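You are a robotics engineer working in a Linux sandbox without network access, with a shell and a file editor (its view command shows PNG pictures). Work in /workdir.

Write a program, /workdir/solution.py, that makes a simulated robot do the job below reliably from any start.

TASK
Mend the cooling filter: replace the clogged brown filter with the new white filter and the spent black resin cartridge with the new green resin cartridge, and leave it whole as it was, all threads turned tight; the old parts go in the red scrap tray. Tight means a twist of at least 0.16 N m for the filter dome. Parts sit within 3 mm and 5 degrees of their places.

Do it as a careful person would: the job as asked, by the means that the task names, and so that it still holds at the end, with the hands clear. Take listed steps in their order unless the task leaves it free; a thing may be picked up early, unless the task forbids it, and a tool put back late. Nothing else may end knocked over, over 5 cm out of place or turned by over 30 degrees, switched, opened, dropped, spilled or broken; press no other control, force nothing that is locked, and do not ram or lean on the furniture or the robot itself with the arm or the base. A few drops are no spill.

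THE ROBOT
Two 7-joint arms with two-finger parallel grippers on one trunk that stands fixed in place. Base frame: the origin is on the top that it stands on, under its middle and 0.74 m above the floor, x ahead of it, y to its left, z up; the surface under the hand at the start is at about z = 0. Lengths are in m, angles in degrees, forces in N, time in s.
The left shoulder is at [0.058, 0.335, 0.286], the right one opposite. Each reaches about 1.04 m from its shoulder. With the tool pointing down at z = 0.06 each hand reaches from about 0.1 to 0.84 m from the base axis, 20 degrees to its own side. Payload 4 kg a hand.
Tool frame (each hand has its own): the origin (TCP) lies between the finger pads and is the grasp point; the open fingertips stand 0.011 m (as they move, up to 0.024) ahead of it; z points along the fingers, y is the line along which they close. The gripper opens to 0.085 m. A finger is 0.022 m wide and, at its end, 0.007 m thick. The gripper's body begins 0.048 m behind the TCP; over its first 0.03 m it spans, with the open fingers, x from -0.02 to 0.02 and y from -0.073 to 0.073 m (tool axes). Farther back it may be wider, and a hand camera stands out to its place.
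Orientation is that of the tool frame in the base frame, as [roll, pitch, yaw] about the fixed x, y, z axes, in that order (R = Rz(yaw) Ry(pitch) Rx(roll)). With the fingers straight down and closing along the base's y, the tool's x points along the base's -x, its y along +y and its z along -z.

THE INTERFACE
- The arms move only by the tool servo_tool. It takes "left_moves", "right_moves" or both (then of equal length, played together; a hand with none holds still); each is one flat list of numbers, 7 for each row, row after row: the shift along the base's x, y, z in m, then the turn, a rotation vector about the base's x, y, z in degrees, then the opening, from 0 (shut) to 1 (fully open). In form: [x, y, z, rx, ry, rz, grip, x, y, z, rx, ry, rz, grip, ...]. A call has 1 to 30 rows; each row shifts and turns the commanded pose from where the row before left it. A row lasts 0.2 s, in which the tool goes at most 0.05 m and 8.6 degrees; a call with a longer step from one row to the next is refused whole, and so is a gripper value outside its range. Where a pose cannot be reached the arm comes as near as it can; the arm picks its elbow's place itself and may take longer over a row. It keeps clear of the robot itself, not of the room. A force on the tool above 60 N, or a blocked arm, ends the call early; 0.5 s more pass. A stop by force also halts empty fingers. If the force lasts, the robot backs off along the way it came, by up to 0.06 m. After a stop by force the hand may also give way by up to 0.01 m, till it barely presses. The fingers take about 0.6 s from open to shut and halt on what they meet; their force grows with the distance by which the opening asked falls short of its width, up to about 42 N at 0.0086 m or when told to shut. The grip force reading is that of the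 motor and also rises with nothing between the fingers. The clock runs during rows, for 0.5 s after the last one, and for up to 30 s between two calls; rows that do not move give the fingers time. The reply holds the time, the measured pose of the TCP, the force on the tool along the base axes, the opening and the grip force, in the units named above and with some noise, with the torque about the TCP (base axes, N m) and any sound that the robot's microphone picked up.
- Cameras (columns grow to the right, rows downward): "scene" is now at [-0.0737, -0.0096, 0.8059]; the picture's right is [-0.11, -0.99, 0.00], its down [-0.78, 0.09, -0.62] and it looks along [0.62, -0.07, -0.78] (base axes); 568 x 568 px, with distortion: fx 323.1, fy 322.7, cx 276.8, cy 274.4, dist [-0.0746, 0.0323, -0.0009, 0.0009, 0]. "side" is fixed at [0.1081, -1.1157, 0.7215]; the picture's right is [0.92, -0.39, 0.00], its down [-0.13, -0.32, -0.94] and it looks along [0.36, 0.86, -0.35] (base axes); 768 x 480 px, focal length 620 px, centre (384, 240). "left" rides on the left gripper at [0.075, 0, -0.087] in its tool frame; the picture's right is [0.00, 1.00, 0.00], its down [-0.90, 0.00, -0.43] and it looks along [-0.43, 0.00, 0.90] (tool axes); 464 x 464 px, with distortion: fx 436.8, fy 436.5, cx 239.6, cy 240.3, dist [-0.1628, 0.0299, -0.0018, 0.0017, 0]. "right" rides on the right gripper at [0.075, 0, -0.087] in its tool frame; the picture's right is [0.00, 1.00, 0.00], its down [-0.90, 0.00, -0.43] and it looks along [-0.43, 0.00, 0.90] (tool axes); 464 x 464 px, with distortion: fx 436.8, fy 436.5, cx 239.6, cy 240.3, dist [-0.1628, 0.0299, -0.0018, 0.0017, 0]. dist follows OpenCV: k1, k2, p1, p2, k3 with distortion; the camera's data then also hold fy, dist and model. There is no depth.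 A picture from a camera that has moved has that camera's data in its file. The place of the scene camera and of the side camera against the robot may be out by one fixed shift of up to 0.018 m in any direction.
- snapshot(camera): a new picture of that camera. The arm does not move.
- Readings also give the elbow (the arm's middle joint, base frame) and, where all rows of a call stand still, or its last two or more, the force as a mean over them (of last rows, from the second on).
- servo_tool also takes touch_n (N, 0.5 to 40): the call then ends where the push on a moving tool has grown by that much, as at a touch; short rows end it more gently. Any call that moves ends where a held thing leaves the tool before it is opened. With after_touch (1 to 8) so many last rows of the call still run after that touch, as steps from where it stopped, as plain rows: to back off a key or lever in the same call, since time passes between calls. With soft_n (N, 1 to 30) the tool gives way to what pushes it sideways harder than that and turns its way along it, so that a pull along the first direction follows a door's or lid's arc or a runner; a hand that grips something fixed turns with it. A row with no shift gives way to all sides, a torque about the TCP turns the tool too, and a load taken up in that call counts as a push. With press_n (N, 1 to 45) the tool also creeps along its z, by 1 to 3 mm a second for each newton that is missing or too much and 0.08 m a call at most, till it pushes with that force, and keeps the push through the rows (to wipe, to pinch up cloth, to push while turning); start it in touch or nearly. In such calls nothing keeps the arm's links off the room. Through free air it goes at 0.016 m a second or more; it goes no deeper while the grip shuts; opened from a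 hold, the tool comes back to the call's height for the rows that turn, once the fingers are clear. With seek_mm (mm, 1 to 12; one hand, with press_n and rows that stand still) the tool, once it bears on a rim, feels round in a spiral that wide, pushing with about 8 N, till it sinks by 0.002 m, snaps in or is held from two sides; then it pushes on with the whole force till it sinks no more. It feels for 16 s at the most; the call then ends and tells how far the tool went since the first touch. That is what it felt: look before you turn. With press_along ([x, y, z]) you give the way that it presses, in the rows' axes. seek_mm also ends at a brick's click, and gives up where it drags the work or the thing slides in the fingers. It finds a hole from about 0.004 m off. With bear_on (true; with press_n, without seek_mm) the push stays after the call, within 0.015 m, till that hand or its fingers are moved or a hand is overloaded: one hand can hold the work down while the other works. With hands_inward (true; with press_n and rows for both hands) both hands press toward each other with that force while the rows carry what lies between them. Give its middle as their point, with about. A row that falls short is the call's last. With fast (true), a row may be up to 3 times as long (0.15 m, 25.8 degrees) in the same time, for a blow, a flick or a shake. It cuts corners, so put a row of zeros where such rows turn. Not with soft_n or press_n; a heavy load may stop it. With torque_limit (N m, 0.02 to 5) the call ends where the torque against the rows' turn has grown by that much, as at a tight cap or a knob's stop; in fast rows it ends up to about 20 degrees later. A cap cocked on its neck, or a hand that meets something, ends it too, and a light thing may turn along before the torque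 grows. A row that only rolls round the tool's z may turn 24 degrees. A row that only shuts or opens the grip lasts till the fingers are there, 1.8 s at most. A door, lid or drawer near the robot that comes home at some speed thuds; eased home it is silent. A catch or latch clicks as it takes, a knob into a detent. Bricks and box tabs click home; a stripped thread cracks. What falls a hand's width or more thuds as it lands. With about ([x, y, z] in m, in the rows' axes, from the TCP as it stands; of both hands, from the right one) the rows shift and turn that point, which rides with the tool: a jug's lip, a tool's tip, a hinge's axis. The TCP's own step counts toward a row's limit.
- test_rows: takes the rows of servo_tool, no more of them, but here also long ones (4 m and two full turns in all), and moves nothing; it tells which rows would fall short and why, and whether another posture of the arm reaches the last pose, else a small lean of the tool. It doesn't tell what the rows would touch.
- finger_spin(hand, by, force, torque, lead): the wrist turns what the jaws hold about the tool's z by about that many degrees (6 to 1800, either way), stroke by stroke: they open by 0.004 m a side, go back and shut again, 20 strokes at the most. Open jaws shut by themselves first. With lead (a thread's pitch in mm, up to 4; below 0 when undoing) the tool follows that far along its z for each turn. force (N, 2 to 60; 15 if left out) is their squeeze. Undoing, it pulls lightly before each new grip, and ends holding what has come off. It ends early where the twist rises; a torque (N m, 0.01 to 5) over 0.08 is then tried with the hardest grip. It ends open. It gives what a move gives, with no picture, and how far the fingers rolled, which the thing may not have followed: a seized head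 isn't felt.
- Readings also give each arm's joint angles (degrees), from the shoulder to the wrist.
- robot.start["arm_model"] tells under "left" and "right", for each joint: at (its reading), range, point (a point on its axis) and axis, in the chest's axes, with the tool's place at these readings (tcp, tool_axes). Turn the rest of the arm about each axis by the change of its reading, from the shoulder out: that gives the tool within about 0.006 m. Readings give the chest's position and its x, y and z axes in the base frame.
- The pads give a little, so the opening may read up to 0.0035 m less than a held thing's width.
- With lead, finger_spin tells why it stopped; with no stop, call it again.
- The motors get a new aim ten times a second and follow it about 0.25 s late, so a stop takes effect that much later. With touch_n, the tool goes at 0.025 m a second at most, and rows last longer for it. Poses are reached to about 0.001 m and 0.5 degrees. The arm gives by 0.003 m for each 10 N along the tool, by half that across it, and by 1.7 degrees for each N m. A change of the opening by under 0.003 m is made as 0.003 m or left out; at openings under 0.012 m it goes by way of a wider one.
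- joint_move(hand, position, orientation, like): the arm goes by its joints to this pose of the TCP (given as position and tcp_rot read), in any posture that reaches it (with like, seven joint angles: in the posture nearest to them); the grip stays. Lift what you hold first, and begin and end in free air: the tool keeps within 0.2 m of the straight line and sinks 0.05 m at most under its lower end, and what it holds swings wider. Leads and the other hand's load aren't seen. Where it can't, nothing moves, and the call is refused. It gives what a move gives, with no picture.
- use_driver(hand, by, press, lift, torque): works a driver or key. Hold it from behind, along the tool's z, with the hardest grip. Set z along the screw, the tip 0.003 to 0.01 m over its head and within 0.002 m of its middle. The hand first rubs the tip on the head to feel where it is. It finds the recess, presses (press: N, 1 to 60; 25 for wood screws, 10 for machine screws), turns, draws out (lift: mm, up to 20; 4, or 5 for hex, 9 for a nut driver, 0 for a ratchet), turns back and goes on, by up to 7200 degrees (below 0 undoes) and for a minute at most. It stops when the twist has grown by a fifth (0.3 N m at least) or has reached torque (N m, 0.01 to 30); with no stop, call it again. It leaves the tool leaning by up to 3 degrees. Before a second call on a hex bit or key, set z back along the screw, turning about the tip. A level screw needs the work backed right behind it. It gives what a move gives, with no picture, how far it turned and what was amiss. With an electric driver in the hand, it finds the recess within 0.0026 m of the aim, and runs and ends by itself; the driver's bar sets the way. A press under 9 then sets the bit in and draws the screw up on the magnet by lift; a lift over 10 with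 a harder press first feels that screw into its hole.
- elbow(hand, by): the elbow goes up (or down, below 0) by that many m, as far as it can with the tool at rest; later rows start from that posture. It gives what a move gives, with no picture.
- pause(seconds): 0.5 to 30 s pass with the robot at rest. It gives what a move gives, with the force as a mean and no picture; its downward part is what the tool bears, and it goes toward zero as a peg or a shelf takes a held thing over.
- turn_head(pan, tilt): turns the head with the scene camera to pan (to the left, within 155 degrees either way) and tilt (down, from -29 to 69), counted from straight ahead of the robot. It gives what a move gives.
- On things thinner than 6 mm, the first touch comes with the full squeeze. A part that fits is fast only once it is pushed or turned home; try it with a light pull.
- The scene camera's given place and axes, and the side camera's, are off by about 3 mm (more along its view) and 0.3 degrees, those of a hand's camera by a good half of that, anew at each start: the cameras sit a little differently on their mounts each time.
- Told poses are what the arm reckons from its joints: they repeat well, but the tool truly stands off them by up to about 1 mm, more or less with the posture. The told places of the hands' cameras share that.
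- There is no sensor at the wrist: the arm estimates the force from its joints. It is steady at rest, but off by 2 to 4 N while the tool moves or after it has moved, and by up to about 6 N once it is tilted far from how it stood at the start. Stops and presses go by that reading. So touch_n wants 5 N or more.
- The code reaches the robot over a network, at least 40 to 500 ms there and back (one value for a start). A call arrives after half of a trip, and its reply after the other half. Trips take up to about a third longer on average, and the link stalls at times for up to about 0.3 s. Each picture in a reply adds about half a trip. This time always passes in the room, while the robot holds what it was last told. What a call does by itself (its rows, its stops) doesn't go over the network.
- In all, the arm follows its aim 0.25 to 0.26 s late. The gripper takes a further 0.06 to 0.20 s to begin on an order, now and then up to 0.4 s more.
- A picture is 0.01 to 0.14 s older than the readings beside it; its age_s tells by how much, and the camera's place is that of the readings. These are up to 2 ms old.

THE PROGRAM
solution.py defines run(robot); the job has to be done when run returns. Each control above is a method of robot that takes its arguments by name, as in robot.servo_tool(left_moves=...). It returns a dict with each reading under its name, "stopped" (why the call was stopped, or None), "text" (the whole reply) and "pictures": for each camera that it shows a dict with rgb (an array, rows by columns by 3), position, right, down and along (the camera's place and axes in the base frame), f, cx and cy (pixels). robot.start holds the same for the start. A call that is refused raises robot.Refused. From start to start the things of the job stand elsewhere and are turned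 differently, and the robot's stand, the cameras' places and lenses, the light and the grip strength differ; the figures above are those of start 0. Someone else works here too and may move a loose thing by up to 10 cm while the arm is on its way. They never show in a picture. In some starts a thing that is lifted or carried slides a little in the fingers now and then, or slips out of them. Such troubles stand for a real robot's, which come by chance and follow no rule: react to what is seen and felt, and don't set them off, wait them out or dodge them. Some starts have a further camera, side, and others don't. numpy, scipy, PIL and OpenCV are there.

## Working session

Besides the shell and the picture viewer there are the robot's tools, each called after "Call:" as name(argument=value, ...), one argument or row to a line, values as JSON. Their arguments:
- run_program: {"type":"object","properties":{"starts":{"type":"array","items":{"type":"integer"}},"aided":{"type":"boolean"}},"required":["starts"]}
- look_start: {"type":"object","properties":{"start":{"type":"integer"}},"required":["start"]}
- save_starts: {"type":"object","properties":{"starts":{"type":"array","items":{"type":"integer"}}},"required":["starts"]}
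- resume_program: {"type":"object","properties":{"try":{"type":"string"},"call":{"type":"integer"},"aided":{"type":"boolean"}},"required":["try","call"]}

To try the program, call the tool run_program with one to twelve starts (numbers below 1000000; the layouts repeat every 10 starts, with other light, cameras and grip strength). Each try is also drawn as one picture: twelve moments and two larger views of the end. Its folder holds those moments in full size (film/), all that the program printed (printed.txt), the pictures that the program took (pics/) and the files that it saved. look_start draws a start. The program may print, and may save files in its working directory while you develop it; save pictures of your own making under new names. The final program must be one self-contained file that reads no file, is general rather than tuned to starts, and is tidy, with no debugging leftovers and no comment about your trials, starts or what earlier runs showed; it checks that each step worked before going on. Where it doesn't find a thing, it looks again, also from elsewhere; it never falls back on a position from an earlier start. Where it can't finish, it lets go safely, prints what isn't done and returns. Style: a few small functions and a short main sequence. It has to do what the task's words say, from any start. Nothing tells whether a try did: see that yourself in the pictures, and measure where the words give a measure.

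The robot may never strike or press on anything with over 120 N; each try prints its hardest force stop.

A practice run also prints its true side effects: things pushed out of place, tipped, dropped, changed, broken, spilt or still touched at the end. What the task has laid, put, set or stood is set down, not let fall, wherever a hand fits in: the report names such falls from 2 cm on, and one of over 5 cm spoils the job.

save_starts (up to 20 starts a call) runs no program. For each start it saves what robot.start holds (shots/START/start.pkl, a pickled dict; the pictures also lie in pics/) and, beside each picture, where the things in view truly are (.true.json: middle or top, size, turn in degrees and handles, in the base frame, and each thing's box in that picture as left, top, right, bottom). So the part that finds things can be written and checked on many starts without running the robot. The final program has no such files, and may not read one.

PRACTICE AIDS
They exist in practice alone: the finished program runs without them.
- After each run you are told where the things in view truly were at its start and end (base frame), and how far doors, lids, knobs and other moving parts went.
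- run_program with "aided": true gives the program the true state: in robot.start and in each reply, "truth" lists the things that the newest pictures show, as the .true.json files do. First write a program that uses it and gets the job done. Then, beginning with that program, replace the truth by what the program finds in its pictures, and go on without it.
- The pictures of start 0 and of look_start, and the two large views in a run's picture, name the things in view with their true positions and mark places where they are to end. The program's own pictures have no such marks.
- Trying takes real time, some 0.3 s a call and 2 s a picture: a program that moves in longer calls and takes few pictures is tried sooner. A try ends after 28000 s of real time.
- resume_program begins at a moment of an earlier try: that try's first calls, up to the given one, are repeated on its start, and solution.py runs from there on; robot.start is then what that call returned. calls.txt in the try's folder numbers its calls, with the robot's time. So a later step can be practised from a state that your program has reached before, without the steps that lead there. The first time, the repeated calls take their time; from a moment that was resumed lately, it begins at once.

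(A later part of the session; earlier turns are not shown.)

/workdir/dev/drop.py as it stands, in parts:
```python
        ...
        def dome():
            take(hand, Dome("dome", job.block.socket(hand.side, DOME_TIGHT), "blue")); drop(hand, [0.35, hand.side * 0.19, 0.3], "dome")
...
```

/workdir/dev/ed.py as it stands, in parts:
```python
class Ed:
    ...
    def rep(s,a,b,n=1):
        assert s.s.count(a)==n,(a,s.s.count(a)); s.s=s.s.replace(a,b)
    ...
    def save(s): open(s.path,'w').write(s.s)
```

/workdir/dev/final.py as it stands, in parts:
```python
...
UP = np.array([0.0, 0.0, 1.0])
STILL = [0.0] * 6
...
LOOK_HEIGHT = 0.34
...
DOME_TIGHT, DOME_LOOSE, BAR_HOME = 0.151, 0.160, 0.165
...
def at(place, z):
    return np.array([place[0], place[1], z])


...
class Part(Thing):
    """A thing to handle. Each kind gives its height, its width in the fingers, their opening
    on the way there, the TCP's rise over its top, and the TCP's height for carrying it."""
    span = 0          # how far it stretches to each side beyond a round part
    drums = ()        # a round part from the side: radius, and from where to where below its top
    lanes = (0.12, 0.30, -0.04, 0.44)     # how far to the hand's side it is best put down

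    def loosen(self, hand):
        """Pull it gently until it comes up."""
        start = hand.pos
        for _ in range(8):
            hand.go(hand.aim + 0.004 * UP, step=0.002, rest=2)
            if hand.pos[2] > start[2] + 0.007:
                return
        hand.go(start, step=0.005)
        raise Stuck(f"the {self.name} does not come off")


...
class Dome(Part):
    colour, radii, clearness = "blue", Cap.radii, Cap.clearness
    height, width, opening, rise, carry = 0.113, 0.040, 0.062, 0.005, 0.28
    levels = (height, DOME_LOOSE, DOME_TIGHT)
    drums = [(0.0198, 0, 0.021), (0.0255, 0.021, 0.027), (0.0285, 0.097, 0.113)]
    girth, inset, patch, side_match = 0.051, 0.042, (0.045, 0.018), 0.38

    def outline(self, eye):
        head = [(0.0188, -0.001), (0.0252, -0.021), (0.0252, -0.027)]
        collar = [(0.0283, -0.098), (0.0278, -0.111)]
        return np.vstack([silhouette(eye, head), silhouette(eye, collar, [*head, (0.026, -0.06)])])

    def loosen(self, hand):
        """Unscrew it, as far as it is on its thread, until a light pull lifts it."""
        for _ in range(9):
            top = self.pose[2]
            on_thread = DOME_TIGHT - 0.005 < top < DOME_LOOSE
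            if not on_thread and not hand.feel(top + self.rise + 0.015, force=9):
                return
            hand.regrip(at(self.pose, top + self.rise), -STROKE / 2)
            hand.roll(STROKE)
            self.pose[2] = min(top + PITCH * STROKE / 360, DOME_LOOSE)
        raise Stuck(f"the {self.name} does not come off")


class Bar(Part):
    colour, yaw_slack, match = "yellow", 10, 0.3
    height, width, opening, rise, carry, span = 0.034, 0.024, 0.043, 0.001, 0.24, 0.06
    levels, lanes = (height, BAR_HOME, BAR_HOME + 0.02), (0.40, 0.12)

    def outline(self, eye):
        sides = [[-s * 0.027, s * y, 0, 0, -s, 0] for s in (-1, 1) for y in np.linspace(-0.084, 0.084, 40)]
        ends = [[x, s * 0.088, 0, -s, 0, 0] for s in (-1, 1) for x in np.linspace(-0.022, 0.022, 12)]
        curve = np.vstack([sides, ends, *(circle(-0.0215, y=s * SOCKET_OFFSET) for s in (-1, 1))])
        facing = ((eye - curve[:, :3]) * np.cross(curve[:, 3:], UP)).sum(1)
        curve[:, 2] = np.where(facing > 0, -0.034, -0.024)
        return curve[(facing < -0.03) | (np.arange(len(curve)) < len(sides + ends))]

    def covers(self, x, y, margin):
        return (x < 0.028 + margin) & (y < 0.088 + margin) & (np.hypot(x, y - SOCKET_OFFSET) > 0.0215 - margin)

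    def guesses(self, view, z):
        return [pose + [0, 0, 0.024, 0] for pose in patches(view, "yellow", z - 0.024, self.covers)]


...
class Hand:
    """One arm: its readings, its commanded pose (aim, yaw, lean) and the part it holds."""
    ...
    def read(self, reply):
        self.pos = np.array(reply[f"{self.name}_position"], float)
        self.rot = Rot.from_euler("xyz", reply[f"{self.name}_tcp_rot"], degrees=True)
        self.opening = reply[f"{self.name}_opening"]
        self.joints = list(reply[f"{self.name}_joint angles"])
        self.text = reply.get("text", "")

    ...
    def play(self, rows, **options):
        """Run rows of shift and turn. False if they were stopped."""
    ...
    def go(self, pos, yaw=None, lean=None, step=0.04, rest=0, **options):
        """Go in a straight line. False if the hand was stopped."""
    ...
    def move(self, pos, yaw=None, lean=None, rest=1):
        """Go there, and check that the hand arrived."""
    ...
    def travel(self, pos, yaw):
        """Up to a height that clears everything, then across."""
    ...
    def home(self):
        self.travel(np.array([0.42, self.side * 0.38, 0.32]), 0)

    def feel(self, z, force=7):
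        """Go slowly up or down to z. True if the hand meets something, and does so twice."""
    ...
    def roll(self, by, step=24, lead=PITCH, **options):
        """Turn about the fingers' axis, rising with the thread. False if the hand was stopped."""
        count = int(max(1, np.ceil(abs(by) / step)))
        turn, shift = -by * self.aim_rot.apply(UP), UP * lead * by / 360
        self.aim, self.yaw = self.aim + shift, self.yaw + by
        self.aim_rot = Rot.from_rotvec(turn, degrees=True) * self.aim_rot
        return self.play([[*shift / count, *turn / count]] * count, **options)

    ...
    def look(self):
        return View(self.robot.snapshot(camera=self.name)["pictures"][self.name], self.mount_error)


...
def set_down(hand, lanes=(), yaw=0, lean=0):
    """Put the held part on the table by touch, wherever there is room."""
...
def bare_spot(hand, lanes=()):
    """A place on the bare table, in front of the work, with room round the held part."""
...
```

```bash
cd /workdir/dev && sed -n 480,960p final.py
```

```text
    def settle(self, pos, yaw=None):
        """Move there and take out what sideways error is left."""
        self.move(pos, yaw)
        for _ in range(2):
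            if apart(pos, self.pos) > 0.0004:
                self.go(self.aim + at(pos - self.pos, 0), rest=1)

    def unwind(self):
        """Swing a shoulder that has tipped over backward round into its usual posture."""
        self.move(at(self.aim, 0.38), lean=0)
        with suppress(self.robot.Refused):
            self.read(self.robot.joint_move(hand=self.name, position=self.pos.tolist(), like=self.posture + self.joints[6:],
                                            orientation=self.rot.as_euler("xyz", degrees=True).tolist()))
        self.anchor()

    def travel(self, pos, yaw):
        """Up to a height that clears everything, then across."""
        if self.joints[1] < -10:
            self.unwind()
        clear = self.load.carry if self.load else Bar.carry
        if self.aim[2] < clear - 0.005:
            self.move(at(self.aim, clear), rest=0)
        self.move(pos, yaw, 0)

    def home(self):
        self.travel(np.array([0.42, self.side * 0.38, 0.32]), 0)

    def feel(self, z, force=7):
        """Go slowly up or down to z. True if the hand meets something, and does so twice."""
        for _ in range(8):
            if self.go(at(self.aim, z), step=0.005, touch_n=force):
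                return False
            met = self.pos[2]
            further = met + np.clip(z - met, -0.012, 0.012)
            if not self.go(at(self.aim, further), step=0.003, touch_n=force) and abs(self.pos[2] - met) < 0.0015:
                break
        return True

    def roll(self, by, step=24, lead=PITCH, **options):
        """Turn about the fingers' axis, rising with the thread. False if the hand was stopped."""
        count = int(max(1, np.ceil(abs(by) / step)))
        turn, shift = -by * self.aim_rot.apply(UP), UP * lead * by / 360
        self.aim, self.yaw = self.aim + shift, self.yaw + by
        self.aim_rot = Rot.from_rotvec(turn, degrees=True) * self.aim_rot
        return self.play([[*shift / count, *turn / count]] * count, **options)

    def regrip(self, pos, wrist):
        """Take a dome's cap anew, with the wrist turned that far from the middle of its range."""
        self.jaws(Dome.width + 0.01)
        self.go(pos)
        self.roll(self.side * MID_WRIST + wrist - self.yaw, lead=0)
        self.jaws(0)

    def jaws(self, opening):
        self.grip = opening
        self.play([STILL])

    def press(self, force, rows=6, **options):
        self.play([STILL] * rows, press_n=force, press_along=[0, 0, -1], **options)

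    def look(self):
        return View(self.robot.snapshot(camera=self.name)["pictures"][self.name], self.mount_error)


# ---------------------------------------------------------------- finding and handling

def sight(hand, thing, height, ahead=0.0, further=()):
    """Stand over a thing, or that far ahead of it, and note its pose; look round while it isn't seen."""
    def stand():
        return at(thing.pose, height) + ahead * heading(thing.view_yaw)

    lookouts = [at(thing.pose, LOOK_HEIGHT) + [x, y, 0] for x, y in LOOKOUTS]
    lookouts += sorted(further, key=partial(apart, thing.pose))
    goal = stand()
    for _ in range(len(lookouts) + TRIES):
        with suppress(Stuck):
            hand.travel(goal, thing.view_yaw)
        view = hand.look()
        pose = thing.find(view)
        if pose is not None:
            thing.pose = pose
            if np.linalg.norm(stand() - goal) < 0.01 and abs(thing.view_yaw - hand.yaw) < 10:
                return view
            goal = stand()
        elif lookouts:
            goal = lookouts.pop(0)
        else:
            break
    raise Stuck(f"the {thing.name} is not to be seen")


def calibrate(hand, block):
    """Find how the camera sits on its mount by looking at the block's caps from several sides."""
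    for _ in range(TRIES):
        sight(hand, block, LOOK_HEIGHT, -0.04)
        sightings = []
        for turn, height in ((0, 0.32), (0, 0.23), (90, 0.23), (180, 0.23), (180, 0.30)):
            hand.move(at(block.pose, height), block.pose[3] + hand.side * turn)
            view = hand.look()
            for side in (-1, 1):
                pose, match = fit([view], Cap("cap", block.pose), block.socket(side, DOME_TIGHT), [0.01, 0.01, 0.005, 0], 0.008)
                if match > 0.7:
                    sightings.append((view.picture, side, view.project(pose[:3])))

        def misses(unknown):
            block.pose[[0, 1, 3]] = unknown[6:]
            pixels = [View(picture, unknown[:6]).project(block.socket(side, DOME_TIGHT)[:3]) - pixel
                      for picture, side, pixel in sightings]
            return np.r_[np.ravel(pixels) / 0.6, unknown[:3] / 0.002, unknown[3:6] / 0.004]

        best = least_squares(misses, np.r_[hand.mount_error, block.pose[[0, 1, 3]]], x_scale=[0.001] * 8 + [0.1])
        if len(sightings) >= 8 and np.std(misses(best.x)) < 1.5:
            hand.mount_error = best.x[:6]
            return hand.home()
    raise Stuck(f"the {hand.name} camera's views of the block don't agree")


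def measure(part, above, close):
    """A part's pose, with its height, from a view from above and a close one; None if they disagree."""
    pose, match = fit([above, close], part, part.pose, [0.005, 0.005, 0.005, part.yaw_slack], 0.005)
    return pose if match > 0.7 * part.match and apart(pose, part.pose) < 0.007 else None


def in_hand(hand):
    """The pose of the held part, which may have sunk or turned in the fingers."""
    part, view = hand.load, hand.look()
    guesses = [np.r_[hand.pos - (part.rise + sunk) * UP, hand.yaw] for sunk in (0, 0.005, 0.01, 0.015)]
    fits = [fit([view], part, guess, [0.0005, 0.0005, 0.01, part.yaw_slack], 0.008 if part.span else 0.004) for guess in guesses]
    return max(fits, key=lambda found: found[1])[0]


def grasp(hand, part):
    """Find a part and shut the fingers on it. False if it wasn't there after all."""
    hand.jaws(part.opening)
    try:
        above = sight(hand, part, part.carry)
    except Stuck:
        if not part.drums:
            raise
        stand_up(hand, part)
        return False
    hand.settle(at(part.pose, part.carry), part.pose[3])
    if hand.feel(part.pose[2] + part.rise, force=8):
        return False
    pose = measure(part, above, hand.look())
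    if pose is None:
        return False
    part.pose = pose
    hand.settle(pose[:3] + part.rise * UP, pose[3])
    hand.jaws(0)
    return abs(hand.opening - part.width) < 0.004


def take(hand, part):
    """Lift a part out of its place, and go for it again if it gets away."""
    for _ in range(2 * TRIES):
        with suppress(Dropped):
            if grasp(hand, part):
                part.loosen(hand)
                hand.load = part
                hand.go(at(hand.aim, part.carry), step=0.02)
                return
    raise Stuck(f"the {part.name} can't be picked up")


def lower(hand, place):
    """Lower the held part by touch. True if it came to rest at the place's height."""
    part = hand.load
    seat = place[2] + part.rise
    hand.travel(at(place, part.carry), place[3])
    hand.settle(at(place, part.carry))
    if not hand.feel(seat + 0.04):
        hand.settle(at(place, seat + 0.04), hand.yaw + place[3] - in_hand(hand)[3])
        if hand.feel(seat - 0.012) and abs(in_hand(hand)[2] - place[2]) < 0.006:
            part.pose = np.array(place)
            return True
    hand.go(at(hand.aim, part.carry), step=0.02)
    return False


def release(hand):
    part, hand.load = hand.load, None
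    hand.jaws(part.opening)
    hand.anchor()


def set_down(hand, lanes=(), yaw=0, lean=0):
    """Put the held part on the table by touch, wherever there is room."""
    part = hand.load
    with suppress(Stuck):
        hand.travel(at(bare_spot(hand, lanes), part.carry), yaw)
    hand.move(hand.aim, yaw, lean)
    if not hand.feel(0.015):
        raise Stuck(f"the {part.name} can't be set down")
    release(hand)
    part.pose = np.r_[at(hand.pos, part.height), 0]
    hand.move(at(hand.aim, part.carry))


def pinch(hand, fallen, turn):
    """Shut the fingers on a lying part near its top, or with a turn of 180 near its foot."""
    part, middle = fallen.part, hand.side * MID_WRIST
    yaw = middle + wrap(fallen.pose[3] + turn - middle)
    hand.jaws(part.girth + 0.01)
    with suppress(Stuck):
        hand.travel(at(fallen.pose, part.carry) - (part.height / 2 - part.inset) * heading(yaw), yaw)
        hand.feel(0.015)
        hand.go(hand.pos + 0.003 * UP, rest=1)
        if hand.pos[2] < 0.075:
            hand.jaws(0)
            if abs(hand.opening - part.girth) < 0.005:
                return True
            hand.jaws(part.girth + 0.01)
    return False


def stand_up(hand, part):
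    """Find a part that has fallen over and put it on its foot, by tipping the hand. If the hand
    only gets at its foot, lay it in the open, where it can be taken again."""
    fallen = Fallen(part)
    sight(hand, fallen, part.carry, further=[np.array([x, hand.side * y, LOOK_HEIGHT])
                                             for x in (0.34, 0.5) for y in (-0.2, 0, 0.22, 0.44)])
    part.pose[:3] = at(fallen.pose, part.height)
    for turn, lean in ((0, 85), (180, 0)):
        if pinch(hand, fallen, turn):
            hand.load = part
            hand.go(at(hand.aim, part.carry), step=0.02)
            return set_down(hand, (0.37, 0.25), hand.side * 90, lean)


def stands(hand, part):
    """Draw the open hand up, and see whether the part stays where it was put."""
    hand.move(hand.aim, part.pose[3])
    close = hand.look()
    hand.move(at(hand.aim, part.carry))
    pose = measure(part, hand.look(), close)
    if pose is None:
        return False
    sits, part.pose = abs(pose[2] - part.pose[2]) < 0.0035, pose
    return sits


def bring(hand, part, find_place, fasten=None):
    """Put a part on the place that find_place() shows, fasten it there, and check it."""
    for attempt in range(TRIES + 2):
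        with suppress(Dropped):
            if hand.load is None:
                take(hand, part)
            if lower(hand, find_place(hand)):
                fast = fasten is None or fasten(hand, part)
                release(hand)
                if stands(hand, part) and fast:
                    return
            elif attempt % 2:
                set_down(hand)
    raise Stuck(f"the {part.name} does not go into its place")


# ---------------------------------------------------------------- places

def bare_spot(hand, lanes=()):
    """A place on the bare table, in front of the work, with room round the held part."""
    part = hand.load
    for y in hand.side * np.array(lanes + part.lanes):
        hand.travel(np.array([0.37, y, LOOK_HEIGHT]), 0)
        view = hand.look()
        grid, table = view.plan(view.colour("table", 1.5), 0)
        room = cv2.distanceTransform(np.uint8(np.pad(table > 0, 1)), cv2.DIST_L2, 5)[1:-1, 1:-1] / 1000
        room = cv2.erode(room, np.ones((1, int(2000 * part.span) + 1)))
        room *= (abs(grid[..., :2] - [0.36, y]) < [0.06, 0.09]).all(2)
        best = np.unravel_index(np.argmax(np.minimum(room, 0.075) - 0.02 * abs(grid[..., 1] - y)), room.shape)
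        if room[best] > 0.05:
            return np.r_[at(grid[best], part.height), 0]
    raise Stuck(f"there is no room on the table for the {part.name}")


def scrap_spot(tray, hand):
    """The emptier end of the tray."""
    view = sight(hand, tray, LOOK_HEIGHT)
    red = np.float32(view.colour("red") > 0)
    disc = np.stack([circle(radius)[:, :3] for radius in (0.01, 0.02, 0.03)])
    ends = [placed(np.array([0, end * 0.045, TRAY_FLOOR - TRAY_RIM]), tray.pose) for end in (1, -1)]
    middle = max(ends, key=lambda end: np.nansum(sample(red, view.project(end + disc))))
    return np.r_[middle + Cartridge.height * UP, tray.pose[3] + hand.side * 45]


def socket_spot(socket, hand):
    sight(hand, socket, Cartridge.carry)
    return socket.pose + [0, 0, Cartridge.height, 0]


def neck_spot(cartridge, play, hand):
    """The neck is hidden; it lies under its cartridge, off by the play that was seen before."""
    sight(hand, cartridge, Dome.carry, 0.045)
    return np.r_[at(cartridge.pose[:3] + play, DOME_LOOSE), cartridge.pose[3]]


def post_spot(block, hand):
    sight(hand, block, Bar.carry, 0.045)
    return np.r_[at(block.pose, BAR_HOME + 0.002), block.pose[3]]


# ---------------------------------------------------------------- fastenings

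def screw_down(hand, dome):
    """Turn briskly while the thread runs free, then slowly until the dome turns no more."""
    turned = room = stops = 0
    while turned < THREAD + 360:
        if room < 30:
            top = max(DOME_LOOSE - PITCH * turned / 360, DOME_TIGHT)
            hand.regrip(at(dome.pose, top + dome.rise), STROKE / 2)
            room = STROKE
        free, yaw = THREAD - 55 - turned, hand.yaw
        if free > 10 and not stops:
            through = hand.roll(-min(room, free), torque_limit=0.5)
        else:
            through = hand.roll(-27, step=0.9, torque_limit=0.35)
        gained = yaw - hand.yaw
        turned, room = turned + gained, room - gained
        stops = 0 if through else 1 if gained > 4 else stops + 1
        if stops > 1 + (free > 10):
            dome.pose[2] = DOME_TIGHT
            return turned > THREAD - 40
    return False


def snap_home(hand, bar):
    """Press the bar down until it snaps, and try it with a light pull."""
    for force in (15, 25, 30, 35, 40, 45, 45):
        hand.press(force)
        if "snap" in hand.text:
            break
    hand.press(1, rows=10)
    hand.anchor()
    seat = hand.aim
    hand.go(seat + 0.005 * UP, step=0.002, rest=3)
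    holds = hand.pos[2] < seat[2] + 0.002
    hand.go(seat, step=0.002, rest=1)
    bar.pose[2] = BAR_HOME
    return holds


@contextmanager
def held_down(hand, block):
    """Hold the loose block down by the nearer dome, from the side."""
    def withdraw():
        hand.jaws(WIDE)
        hand.anchor()
        hand.move(body + 0.1 * back)
        hand.move(hand.aim + 0.1 * UP)
        hand.home()

    for _ in range(TRIES):
        cap = Cap("cap", block.socket(hand.side, DOME_TIGHT), "blue")
        yaw = hand.side * np.clip(90 + hand.side * block.pose[3], 70, 95)
        body, back = at(cap.pose, 0.085), -attitude(yaw, 70).apply(UP)
        hand.move(body + 0.1 * back + 0.1 * UP, yaw, 70)
        hand.go(body + 0.07 * back, step=0.02, rest=1)
        seen = cap.find(hand.look())
        if seen is not None and apart(seen, body) < 0.01 and hand.go(body + 0.005 * back, step=0.015, rest=1, touch_n=10):
            hand.jaws(0)
            if abs(hand.opening - 0.051) < 0.004:
                break
        withdraw()
        sight(hand, block, LOOK_HEIGHT, -0.04)
        hand.home()
    else:
        raise Stuck("the block can't be held")
    hand.press(20, bear_on=True)
    try:
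        yield
    finally:
        hand.press(1)
        withdraw()


# ---------------------------------------------------------------- the job

class Job:
    def __init__(self, robot):
        self.left, self.right = Hand(robot, "left"), Hand(robot, "right")
        self.block = Block("filter block", [0.46, 0, DOME_TIGHT, 0])
        self.tray = ScrapTray("scrap tray", [0.49, 0.28, TRAY_RIM, 0])
        self.bar, self.domes, self.necks = None, [], []

    def look_round(self):
        self.left.home()
        calibrate(self.right, self.block)
        calibrate(self.left, self.block)

    def remove_bar(self):
        self.bar = Bar("locking bar", np.r_[at(self.block.pose, BAR_HOME), self.block.pose[3]])
        with held_down(self.left, self.block):
            take(self.right, self.bar)
        bring(self.right, self.bar, bare_spot)

    def remove_domes(self):
        for hand in (self.right, self.left):
            self.domes.append(Dome("dome", self.block.socket(hand.side, DOME_TIGHT), "blue"))
            bring(hand, self.domes[-1], bare_spot)
            hand.home()

    def replace(self, old_tint, new_tint, side):
        old = Cartridge(f"{old_tint} cartridge", self.block.socket(side, BLOCK_TOP + Cartridge.height), old_tint)
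        old.pose[3] = self.block.pose[3] + 45
        take(self.left, old)
        socket = Socket("empty socket", np.r_[at(old.pose, BLOCK_TOP), self.block.pose[3] - 45])
        bring(self.left, old, partial(scrap_spot, self.tray))
        self.left.home()
        new = Cartridge(f"{new_tint} cartridge", [0.48, -0.28, TRAY_FLOOR + Cartridge.height, -45], new_tint)
        bring(self.right, new, partial(socket_spot, socket))
        self.necks.append((new, socket.pose[:3] - new.pose[:3]))
        self.right.home()

    def refit_domes(self):
        self.necks.sort(key=lambda neck: neck[0].pose[1])
        for hand, dome, (cartridge, play) in zip((self.right, self.left), self.domes, self.necks):
            cartridge.pose[3] = self.block.pose[3] + hand.side * 45
            bring(hand, dome, partial(neck_spot, cartridge, play), screw_down)
            hand.home()

    def refit_bar(self):
        bring(self.right, self.bar, partial(post_spot, self.block), snap_home)


def let_go(hand):
    """Set down what the hand still holds, and take it out of the way."""
    with suppress(Stuck, Dropped):
        if hand.load:
            set_down(hand)
    with suppress(Stuck, Dropped):
        if hand.load is None:
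            hand.jaws(Dome.opening)
        hand.anchor()
        hand.home()


def run(robot):
    job = Job(robot)
    steps = [("find the filter block", job.look_round),
             ("take off the locking bar", job.remove_bar),
             ("unscrew the domes", job.remove_domes),
             ("replace the filter", partial(job.replace, "brown", "white", -1)),
             ("replace the resin cartridge", partial(job.replace, "black", "green", 1)),
             ("screw the domes on tight", job.refit_domes),
             ("put the locking bar back", job.refit_bar)]
    try:
        while steps:
            steps[0][1]()
            steps.pop(0)
        print("The cooling filter is mended.")
    except (Stuck, robot.Refused) as trouble:
        print(f"Stopped: {trouble}. Not done: {'; '.join(what for what, _ in steps)}.")
    for hand in sorted((job.left, job.right), key=lambda hand: abs(hand.pos[1])):
        let_go(hand)
```

```bash
cd /workdir/dev && cp final.py final_v3.py && cat ed.py && cat hook.py && cat inject.py && cat summ.sh && ls /workdir
```

```text
class Ed:
    def __init__(s,path): s.path=path; s.s=open(path).read()
    def rep(s,a,b,n=1):
        assert s.s.count(a)==n,(a,s.s.count(a)); s.s=s.s.replace(a,b)
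    def between(s,a,b,new):
        i=s.s.index(a); j=s.s.index(b,i); s.s=s.s[:i]+new+s.s[j:]
    def save(s): open(s.path,'w').write(s.s)


# ================= development trace =================
import json as _json, traceback as _tb
np.set_printoptions(precision=4, suppress=True, linewidth=220)
_T, _NOW, _PICS, _DEPTH = [], [0.0], [], [0]
def _say(*a):
    _T.append(f"{_NOW[0]:6.1f} " + "  " * _DEPTH[0] + " ".join(str(x) for x in a)); open("trace.txt", "w").write("\n".join(_T))
def _fmt(x):
    if isinstance(x, Hand): return x.name[0].upper()
    if isinstance(x, Thing): return x.name
    if isinstance(x, (View, partial)) or callable(x): return ""
    return str(x)
def _trace(owner, name, enter=False):
    f = owner[name] if isinstance(owner, dict) else getattr(owner, name)
    def g(*a, **k):
        label = name + "(" + " ".join(filter(None, map(_fmt, a))) + ")"
        if enter: _say(">", label); _DEPTH[0] += 1
        try: r = f(*a, **k)
        except BaseException as e:
            _DEPTH[0] -= enter; _say("!!", label, repr(e)); raise
        _DEPTH[0] -= enter
        h = next((x for x in a if isinstance(x, Hand)), None)
        _say("<" if enter else "=", label, _fmt(r), *([h.pos, round(float(h.yaw), 1), h.opening, _LAST.get(h.name)] if h else []), *(["q", round(_Q[0], 2), "pic", len(_PICS)] if name in ("find", "measure", "in_hand") else []))
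        return r
    if isinstance(owner, dict): owner[name] = g
    else: setattr(owner, name, g)
_LAST, _Q = {}, [0]
_fit = fit
def fit(*a, **k):
    r = _fit(*a, **k); _Q[0] = float(r[1]); return r
_read = Hand.read
def _read2(s, r):
    _read(s, r); _NOW[0] = r.get("time", 0); _LAST[s.name] = (r[s.name + "_ft_force"], r[s.name + "_wrist_torque"][2], np.round(r[s.name + "_joint angles"]).astype(int).tolist())
    x = [l for l in r.get("text", "").split("\n") if l and not l.startswith(("left", "right", "chest", "head", "time", "truth")) and "as much as was asked" not in l and "torque grew" not in l]
    if x and _NOW[0]: _say("   !", s.name, [l[:150] for l in x])
Hand.read = _read2
_look = Hand.look
def _look2(s):
    v = _look(s); _PICS.append(dict(hand=s.name, time=_NOW[0], pos=s.pos.tolist(), yaw=float(s.yaw), err=s.mount_error.tolist())); _json.dump(_PICS, open("pics.json", "w")); return v
Hand.look = _look2
_move = Hand.move
def _move2(s, pos, *a, **k):
    t = _NOW[0]; anchors = _A[0]
    try: _move(s, pos, *a, **k)
    finally:
        if _A[0] != anchors: _say("   ? move retried", s.name, _A[0] - anchors, np.array(pos), s.pos, a, _LAST.get(s.name))
Hand.move = _move2
_A = [0]; _anchor = Hand.anchor
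def _anchor2(s): _A[0] += 1; _anchor(s)
Hand.anchor = _anchor2
for _n in ("calibrate", "take", "bring", "screw_down", "snap_home", "let_go"): _trace(globals(), _n, True)
for _n in ("measure", "in_hand", "grasp", "lower", "stands", "bare_spot", "scrap_spot", "socket_spot", "neck_spot", "post_spot"): _trace(globals(), _n)
_trace(Thing, "find"); _trace(ScrapTray, "find"); _trace(Hand, "feel"); _trace(Hand, "press"); _trace(Part, "loosen"); _trace(Dome, "loosen")
_roll = Hand.roll
def _roll2(s, by, **k):
    y = s.yaw; r = _roll(s, by, **k)
    if "torque_limit" in k: _say("roll", round(by), r, "gained", round(y - s.yaw, 1), s.pos, _LAST.get(s.name))
    return r
Hand.roll = _roll2
for _n in ("stand_up", "set_down"): _trace(globals(), _n, True)
_trace(globals(), "pinch"); _trace(Fallen, "find"); _trace(Hand, "unwind")

# ================= fault injection (aided practice only) =================


_PLAN, _CARRY, _RNG = {}, [0], [None]
_bring = bring
def bring(hand, part, *a):
    _CARRY[0] += 1
    return _bring(hand, part, *a)
_travel = Hand.travel
def _travel2(s, pos, yaw):
    if s.load and _CARRY[0] in _PLAN and apart(pos, s.aim) > 0.03:
        share = _PLAN.pop(_CARRY[0])
        s.go(s.aim + share * (np.array(pos) - s.aim), s.yaw + share * (yaw - s.yaw))
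        _say("!! INJECT drop", s.load.name, s.pos)
        d = 0.01 * (np.array(pos) - s.aim) / max(np.linalg.norm(np.array(pos) - s.aim), 0.01)
        s.robot.servo_tool(**{f"{s.name}_moves": [*map(float, d), 0, 0, 0, s.load.opening / WIDE] * 3 + [0, 0, 0, 0, 0, 0, s.load.opening / WIDE] * 3})
        s.jaws(0)
    _travel(s, pos, yaw)
Hand.travel = _travel2
_run = run
def run(robot):
    rng = np.random.default_rng(int(1e4 * abs(sum(robot.start["left_position"]) + robot.start["pictures"]["left"]["f"])))
    for k in rng.choice(CARRIES, COUNT, replace=False): _PLAN[int(k)] = rng.uniform(0.2, 1)
    _say("plan", _PLAN)
    _run(robot)
CARRIES, COUNT = np.arange(2, 10), 2
#!/bin/bash
# brief of the troubles in the runs with that prefix
for d in /workdir/runs/$1_*; do echo "== $(basename $d): $(tail -1 $d/printed.txt | cut -c1-120)"
grep -E '!!|   ! |\? move|(grasp|lower|stands|screw_down|snap_home)\(.*\) False|pinch|< set_down' $d/trace.txt | grep -vE "snap|INJECT.*x|grasp\(.*False.*XXX" | sed -E 's/ \(\[.*//; s/ +/ /g' | cut -c1-${2:-130}; done
dev
pics
runs
shots
solution.py
start0
tmp
```

```bash
cd /workdir && tail -40 solution.py; ls runs | tail -8; grep -n "" runs/025_start8/trace.txt | sed -n '/INJECT/,+14p' | cut -c1-200 | tail -40
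```

```text
def let_go(hand):
    """Set down what the hand still holds, and take it out of the way."""
    with suppress(Stuck, Dropped):
        if hand.load:
            set_down(hand)
    with suppress(Stuck, Dropped):
        if hand.load is None:
            hand.jaws(Dome.opening)
        hand.anchor()
        hand.home()


def run(robot):
    job = Job(robot)
    steps = [("find the filter block", job.look_round),
             ("take off the locking bar", job.remove_bar),
             ("unscrew the domes", job.remove_domes),
             ("replace the filter", partial(job.replace, "brown", "white", -1)),
             ("replace the resin cartridge", partial(job.replace, "black", "green", 1)),
             ("screw the domes on tight", job.refit_domes),
             ("put the locking bar back", job.refit_bar)]
    try:
        while steps:
            steps[0][1]()
            steps.pop(0)
        print("The cooling filter is mended.")
    except (Stuck, robot.Refused) as trouble:
        print(f"Stopped: {trouble}. Not done: {'; '.join(what for what, _ in steps)}.")
    for hand in sorted((job.left, job.right), key=lambda hand: abs(hand.pos[1])):
        let_go(hand)
def run(robot):
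    h = Hand(robot, "right"); h.grip = 0
    _r = Hand.read
    def rd(s, r):
        _r(s, r); print(np.round(s.pos, 4), round(s.yaw, 1), r["right_ft_force"], r["right_wrist_torque"], r["stopped"], [l for l in r["text"].split("\n") if l.startswith("heard")], [(t["name"][:12], t["centre"], t.get("tilt"), t["yaw"]) for t in r.get("truth", []) if "centre" in t and ("block" in t["name"] or "dome" in t["name"] and t["centre"][2] > 0.08)])
    Hand.read = rd
    h.play([STILL]); h.look()
    print("pull", h.feel(0.18, force=9))
    h.go(at(h.aim, 0.1648), rest=1)
    for _ in range(5): h.roll(20, step=10, torque_limit=0.6)
024_start5
025_start11
025_start13
025_start26
025_start5
025_start8
025_start9
026_start8
95: 424.8   !! INJECT drop white cartridge [ 0.5061 -0.2902  0.2486]
96: 428.0   !! socket_spot(empty socket R) Dropped('the white cartridge slipped out of the fingers')
97: 428.0   > take(R white cartridge)
98: 430.6     = find(white cartridge) None q 0.8 pic 47
99: 432.7     = find(white cartridge) None q 0.8 pic 48
100: 434.8     = find(white cartridge) [  0.4439  -0.1621   0.085  -45.    ] q 0.71 pic 49
101: 437.3     = find(white cartridge) None q 0.33 pic 50
102: 440.2     = find(white cartridge) None q 0.33 pic 51
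103: 443.3     = find(white cartridge) None q 0.33 pic 52
104: 445.9     = find(white cartridge) None q 0.33 pic 53
105: 445.9     > stand_up(R white cartridge)
106: 448.6       = find(white cartridge) None q 0.57 pic 54
107: 451.3       = find(white cartridge) None q 0.32 pic 55
108: 454.3       = find(white cartridge) [ 0.3387 -0.2626  0.0181 39.1251] q 0.38 pic 56
109: 458.2       = find(white cartridge) [ 0.3383 -0.2626  0.0167 39.4655] q 0.52 pic 57
208: 810.6   !! INJECT drop dome [ 0.4255 -0.0267  0.2784]
209: 814.8   !! neck_spot(white cartridge [ 0.0009 -0.     -0.0852] R) Dropped('the dome slipped out of the fingers')
210: 814.8   > take(R dome)
211: 817.7     = find(dome) [ 0.4378 -0.0362  0.16    0.    ] q 0.99 pic 98
212: 819.5     = find(dome) [ 0.4376 -0.0362  0.16    0.    ] q 0.92 pic 99
213: 829.0     = feel(R 0.165) False [ 0.437  -0.0363  0.1646] 0.0 0.062 ([1.5, -2.3, 2.1], 0.02, [6, 43, -56, 91, 38, 67, 110])
214: 829.0     = measure(dome) [ 0.4378 -0.0365  0.1598  0.    ] q 0.74 pic 100
215: 834.4     = grasp(R dome) True [ 0.4381 -0.0368  0.1648] 0.0 0.0396 ([1.5, -2.1, 1.7], -0.01, [6, 43, -56, 91, 38, 67, 110])
216: 848.7     = feel(R 0.18) False [ 0.4375 -0.0361  0.1802] -35.0 0.0396 ([1.3, 0.4, -1.3], -0.04, [-1, 62, -88, 90, 62, 89, 57])
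217: 848.7     = loosen(dome R) None [ 0.4375 -0.0361  0.1802] -35.0 0.0396 ([1.3, 0.4, -1.3], -0.04, [-1, 62, -88, 90, 62, 89, 57])
218: 850.6   < take(R dome) None [ 0.4371 -0.0361  0.2804] -35.0 0.0393 ([2.3, 0.0, 0.9], -0.04, [0, 55, -93, 78, 56, 100, 63])
219: 852.2   = find(white cartridge) [  0.5324  -0.1142   0.1232 -35.9358] q 0.85 pic 101
220: 854.5   = find(white cartridge) [  0.5328  -0.1143   0.1232 -35.9358] q 0.89 pic 102
221: 854.5   = neck_spot(white cartridge [ 0.0009 -0.     -0.0852] R) [  0.5337  -0.1144   0.16   -35.9358] [ 0.5691 -0.1402  0.2797] -35.9 0.0393 ([2.4, 0.3, -0.8], -0.07, [-9, 58, -90, 64, 61, 103, 
222: 863.8   = feel(R 0.20500000000000002) False [ 0.5347 -0.1142  0.2045] -35.9 0.0393 ([1.4, 0.7, 2.0], -0.04, [-10, 62, -88, 78, 63, 94, 76])
```

```bash
cd /workdir/dev && cat > exp1.py <<'EOF'

def run(robot):
    h = Hand(robot, "right"); h.grip = 0
    _r = Hand.read
    def rd(s, r):
        _r(s, r); print(np.round(s.pos, 4), round(s.yaw, 1), r["right_ft_force"], r["right_wrist_torque"], r["stopped"], [l for l in r["text"].split("\n") if l.startswith("heard")], [(t["name"][:12], t["centre"], t.get("tilt"), t["yaw"]) for t in r.get("truth", []) if "centre" in t and ("block" in t["name"] or "dome" in t["name"] and t["centre"][2] > 0.08)])
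    Hand.read = rd
    h.play([STILL]); h.look()
    print("turn in")
    h.roll(-25, step=0.9, torque_limit=0.3)
    h.look()
    print("turn out")
    h.roll(25, step=0.9, torque_limit=0.3)
    h.roll(25, step=0.9, torque_limit=0.3)
    print("pull", h.feel(0.18, force=15))
    h.play([STILL]*3)
    r = robot.snapshot(camera="right"); h.read({**robot.pause(seconds=0.5), "truth": r.get("truth", [])})
EOF
cat final.py exp1.py > ../solution.py
```

```text
(no output)
```

Call:
resume_program(
  try="025_start8",
  call=480,
  aided=true,
)

```text
start 8: the program ran to its end; ended at 864 s after 10 calls; force stops 0; side effects: cf dome1 is still touched; picture: runs/027_start8/film.png
truly, at the start (base frame, m): cooling filter block middle [0.453, -0.095, 0.074], turned 99.0 degrees; new white filter middle [0.539, -0.374, 0.047], turned 95.0 degrees; new green resin cartridge middle [0.532, -0.303, 0.047], turned 95.0 degrees; filter dome middle [0.455, -0.155, 0.095], turned 99.0 degrees; filter dome middle [0.436, -0.037, 0.095], turned 99.0 degrees; yellow locking bar middle [0.445, -0.096, 0.148], turned 99.0 degrees; clogged brown filter middle [0.455, -0.155, 0.081], turned 99.0 degrees; spent black resin cartridge middle [0.436, -0.037, 0.081], turned 99.0 degrees; red scrap tray top [0.536, 0.214, 0.004], turned 91.0 degrees; spares tray middle [0.536, -0.338, 0.007], turned 95.0 degrees; red scrap tray middle [0.536, 0.214, 0.018], turned 91.0 degrees; cooling filter leaflet middle [0.174, -0.021, 0.133], turned 92.0 degrees
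truly, at the end (base frame, m): cooling filter block middle [0.454, -0.095, 0.074], turned 99.0 degrees; new white filter middle [0.455, -0.155, 0.081], turned -133.0 degrees; new green resin cartridge middle [0.436, -0.037, 0.081], turned 103.0 degrees; filter dome middle [0.338, -0.07, 0.027], turned 5.0 degrees; filter dome middle [0.437, -0.036, 0.119], turned -92.0 degrees; yellow locking bar middle [0.336, -0.411, 0.017], turned 90.0 degrees; clogged brown filter middle [0.533, 0.259, 0.047], turned 92.0 degrees; spent black resin cartridge middle [0.537, 0.169, 0.047], turned 91.0 degrees; red scrap tray top [0.536, 0.214, 0.004], turned 91.0 degrees; cooling filter leaflet middle [0.172, -0.021, 0.133], turned 92.0 degrees; red scrap tray middle [0.536, 0.214, 0.018], turned 91.0 degrees; spares tray middle [0.536, -0.338, 0.007], turned 95.0 degrees; light panel housing middle [0.325, -0.12, -0.163], turned 90.0 degrees; reflector plate middle [0.305, 0.124, -0.183], turned 180.0 degrees
[ 0.438 -0.037  0.165] 0.0 [1.6, -2.1, 1.7] [0.48, 0.2, -0.01] None [] [('cooling filt', [0.454, -0.095, 0.074], 0, 99.0), ('filter dome', [0.436, -0.037, 0.104], 0, -117.0)]
turn in
[ 0.4381 -0.0373  0.1649] -25.0 [-0.7, -2.7, 1.7] [0.17, 0.1, 0.07] None [] [('cooling filt', [0.454, -0.095, 0.074], 0, 99.0), ('filter dome', [0.436, -0.037, 0.104], 0, -142.0)]
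turn out
[ 0.438  -0.0368  0.165 ] 0.0 [1.8, 0.7, 1.3] [-0.21, 0.33, 0.02] None [] [('cooling filt', [0.454, -0.095, 0.074], 0, 99.0), ('filter dome', [0.436, -0.037, 0.104], 0, -117.0)]
[ 0.4373 -0.0358  0.1648] 25.0 [1.2, 0.4, 0.2] [-0.03, 0.17, -0.22] None [] [('cooling filt', [0.454, -0.095, 0.074], 0, 99.0), ('filter dome', [0.436, -0.037, 0.104], 0, -92.0)]
[ 0.4385 -0.0359  0.1798] 25.0 [2.5, -0.5, -0.3] [0.09, 0.24, -0.17] None [] [('cooling filt', [0.454, -0.095, 0.074], 0, 99.0), ('filter dome', [0.437, -0.036, 0.119], 0, -92.0)]
pull False
[ 0.4383 -0.0359  0.1796] 25.0 [2.5, -0.5, -0.3] [0.08, 0.23, -0.17] None [] [('cooling filt', [0.454, -0.095, 0.074], 0, 99.0), ('filter dome', [0.437, -0.036, 0.119], 0, -92.0)]
[ 0.4383 -0.0359  0.1796] 25.0 [2.5, -0.5, -0.3] [0.09, 0.24, -0.18] None [] [('cooling filt', [0.454, -0.095, 0.074], 0, 99.0), ('filter dome', [0.437, -0.036, 0.119], 0, -92.0)]
```

```bash
cd /workdir/dev && python3 - <<'EOF'
s=open('exp1.py').read()
i=s.index('    print("turn in")')
open('exp2.py','w').write(s[:i]+'''    print("pull", h.feel(0.18, force=15))
    h.play([STILL]*3)
    r = robot.snapshot(camera="right"); h.read({**robot.pause(seconds=0.5), "truth": r.get("truth", [])})
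''')
EOF
cat final.py exp2.py > ../solution.py
```

```text
(no output)
```

Call:
resume_program(
  try="025_start8",
  call=480,
  aided=true,
)

```text
start 8: the program ran to its end; ended at 840 s after 6 calls; force stops 0; side effects: cf dome1 is still touched; picture: runs/028_start8/film.png
truly, at the start (base frame, m): cooling filter block middle [0.453, -0.095, 0.074], turned 99.0 degrees; new white filter middle [0.539, -0.374, 0.047], turned 95.0 degrees; new green resin cartridge middle [0.532, -0.303, 0.047], turned 95.0 degrees; filter dome middle [0.455, -0.155, 0.095], turned 99.0 degrees; filter dome middle [0.436, -0.037, 0.095], turned 99.0 degrees; yellow locking bar middle [0.445, -0.096, 0.148], turned 99.0 degrees; clogged brown filter middle [0.455, -0.155, 0.081], turned 99.0 degrees; spent black resin cartridge middle [0.436, -0.037, 0.081], turned 99.0 degrees; red scrap tray top [0.536, 0.214, 0.004], turned 91.0 degrees; spares tray middle [0.536, -0.338, 0.007], turned 95.0 degrees; red scrap tray middle [0.536, 0.214, 0.018], turned 91.0 degrees; cooling filter leaflet middle [0.174, -0.021, 0.133], turned 92.0 degrees
truly, at the end (base frame, m): cooling filter block middle [0.453, -0.095, 0.074], turned 100.0 degrees; new white filter middle [0.455, -0.155, 0.081], turned -133.0 degrees; new green resin cartridge middle [0.436, -0.037, 0.081], turned 104.0 degrees; filter dome middle [0.338, -0.07, 0.027], turned 5.0 degrees; filter dome middle [0.437, -0.036, 0.118], turned -117.0 degrees; yellow locking bar middle [0.336, -0.411, 0.017], turned 90.0 degrees; clogged brown filter middle [0.533, 0.259, 0.047], turned 92.0 degrees; spent black resin cartridge middle [0.537, 0.169, 0.047], turned 91.0 degrees; red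 scrap tray top [0.536, 0.214, 0.004], turned 91.0 degrees; cooling filter leaflet middle [0.172, -0.021, 0.133], turned 92.0 degrees; red scrap tray middle [0.536, 0.214, 0.018], turned 91.0 degrees; spares tray middle [0.536, -0.338, 0.007], turned 95.0 degrees; light panel housing middle [0.325, -0.12, -0.163], turned 90.0 degrees; reflector plate middle [0.305, 0.124, -0.183], turned 180.0 degrees
[ 0.438 -0.037  0.165] 0.0 [1.6, -2.1, 1.7] [0.48, 0.2, -0.01] None [] [('cooling filt', [0.454, -0.095, 0.074], 0, 99.0), ('filter dome', [0.436, -0.037, 0.104], 0, -117.0)]
[ 0.4384 -0.0361  0.18  ] 0.0 [2.4, 0.5, -1.1] [-0.02, 0.41, 0.03] None [] [('cooling filt', [0.453, -0.095, 0.074], 0, 100.0), ('filter dome', [0.437, -0.036, 0.119], 1, -117.0)]
pull False
[ 0.4382 -0.0363  0.1793] 0.0 [2.3, 0.6, -1.1] [-0.03, 0.4, 0.03] None [] [('cooling filt', [0.453, -0.095, 0.074], 0, 100.0), ('filter dome', [0.437, -0.036, 0.118], 0, -117.0)]
[ 0.4382 -0.0363  0.1793] 0.0 [2.3, 0.5, -1.1] [-0.01, 0.4, 0.03] None [] [('cooling filt', [0.453, -0.095, 0.074], 0, 100.0), ('filter dome', [0.437, -0.036, 0.118], 0, -117.0)]
```

```bash
cd /workdir/dev && python3 - <<'EOF'
from ed import Ed
e=Ed('final.py')
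e.rep('''    girth, inset, patch, side_match = 0.051, 0.042, (0.045, 0.018), 0.38
''','''    girth, inset, patch, side_match = 0.051, 0.042, (0.045, 0.018), 0.38
    screwed = True
''')
e.rep('''        """Unscrew it, as far as it is on its thread, until a light pull lifts it."""
        for _ in range(9):
            top = self.pose[2]
            on_thread = DOME_TIGHT - 0.005 < top < DOME_LOOSE
            if not on_thread and not hand.feel(top + self.rise + 0.015, force=9):
                return
''','''        """Unscrew it, if it is on its thread, until a light pull lifts it."""
        if not self.screwed:
            return super().loosen(hand)
        for _ in range(9):
            top = self.pose[2]
            if top >= DOME_LOOSE and not hand.feel(top + self.rise + 0.015, force=9):
                self.screwed = False
                return
''')
e.rep('''    turned = room = stops = 0
''','''    turned = room = stops = 0
    dome.screwed = True
''')
e.rep('''        hand.go(hand.pos + 0.003 * UP, rest=1)
''','''        hand.go(at(hand.pos, np.clip(0.038, hand.pos[2] + 0.003, hand.pos[2] + 0.012)), rest=1)
''')
e.rep('''        self.move(at(self.aim, 0.38), lean=0)
        with suppress''','''        self.move(at(self.aim, 0.38), lean=0)
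        self.move(np.array([0.45, self.side * 0.35, 0.38]), self.side * 45)
        with suppress''')
e.rep("if self.joints[1] < -10:","if self.joints[1] < -15:")
e.rep('''            hand.go(at(hand.aim, part.carry), step=0.02)
            return set_down(hand, (0.37, 0.25), hand.side * 90, lean)
''','''            hand.go(at(hand.aim, part.carry), step=0.02)
            hand.home()
            return set_down(hand, ((0.36, 0.37), (0.45, 0.44), (0.36, 0.25)), hand.side * 90, lean)
''')
e.rep('''    lanes = (0.12, 0.30, -0.04, 0.44)     # how far to the hand's side it is best put down
''','''    spots = ((0.36, 0.12), (0.36, 0.30), (0.36, -0.04), (0.36, 0.44))    # to put it down: ahead, and to the hand's side
''')
e.rep('''    levels, lanes = (height, BAR_HOME, BAR_HOME + 0.02), (0.40, 0.12)
''','''    levels, spots = (height, BAR_HOME, BAR_HOME + 0.02), ((0.36, 0.40), (0.36, 0.12))
''')
e.rep("def set_down(hand, lanes=(), yaw=0, lean=0):","def set_down(hand, spots=(), yaw=0, lean=0):")
e.rep("bare_spot(hand, lanes), part.carry","bare_spot(hand, spots), part.carry")
e.rep("def bare_spot(hand, lanes=()):","def bare_spot(hand, spots=()):")
e.rep('''    for y in hand.side * np.array(lanes + part.lanes):
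        hand.travel(np.array([0.37, y, LOOK_HEIGHT]), 0)
''','''    for x, y in np.array(spots + part.spots) * [1, hand.side]:
        hand.travel(np.array([x + 0.01, y, LOOK_HEIGHT]), 0)
''')
e.rep("[0.36, y]) < [0.06, 0.09]","[x, y]) < [0.06, 0.09]")
e.save()
EOF
cat final.py hook.py inject.py > ../solution.py && python3 -c "import ast;ast.parse(open('../solution.py').read())"
```

```text
(no output)
```

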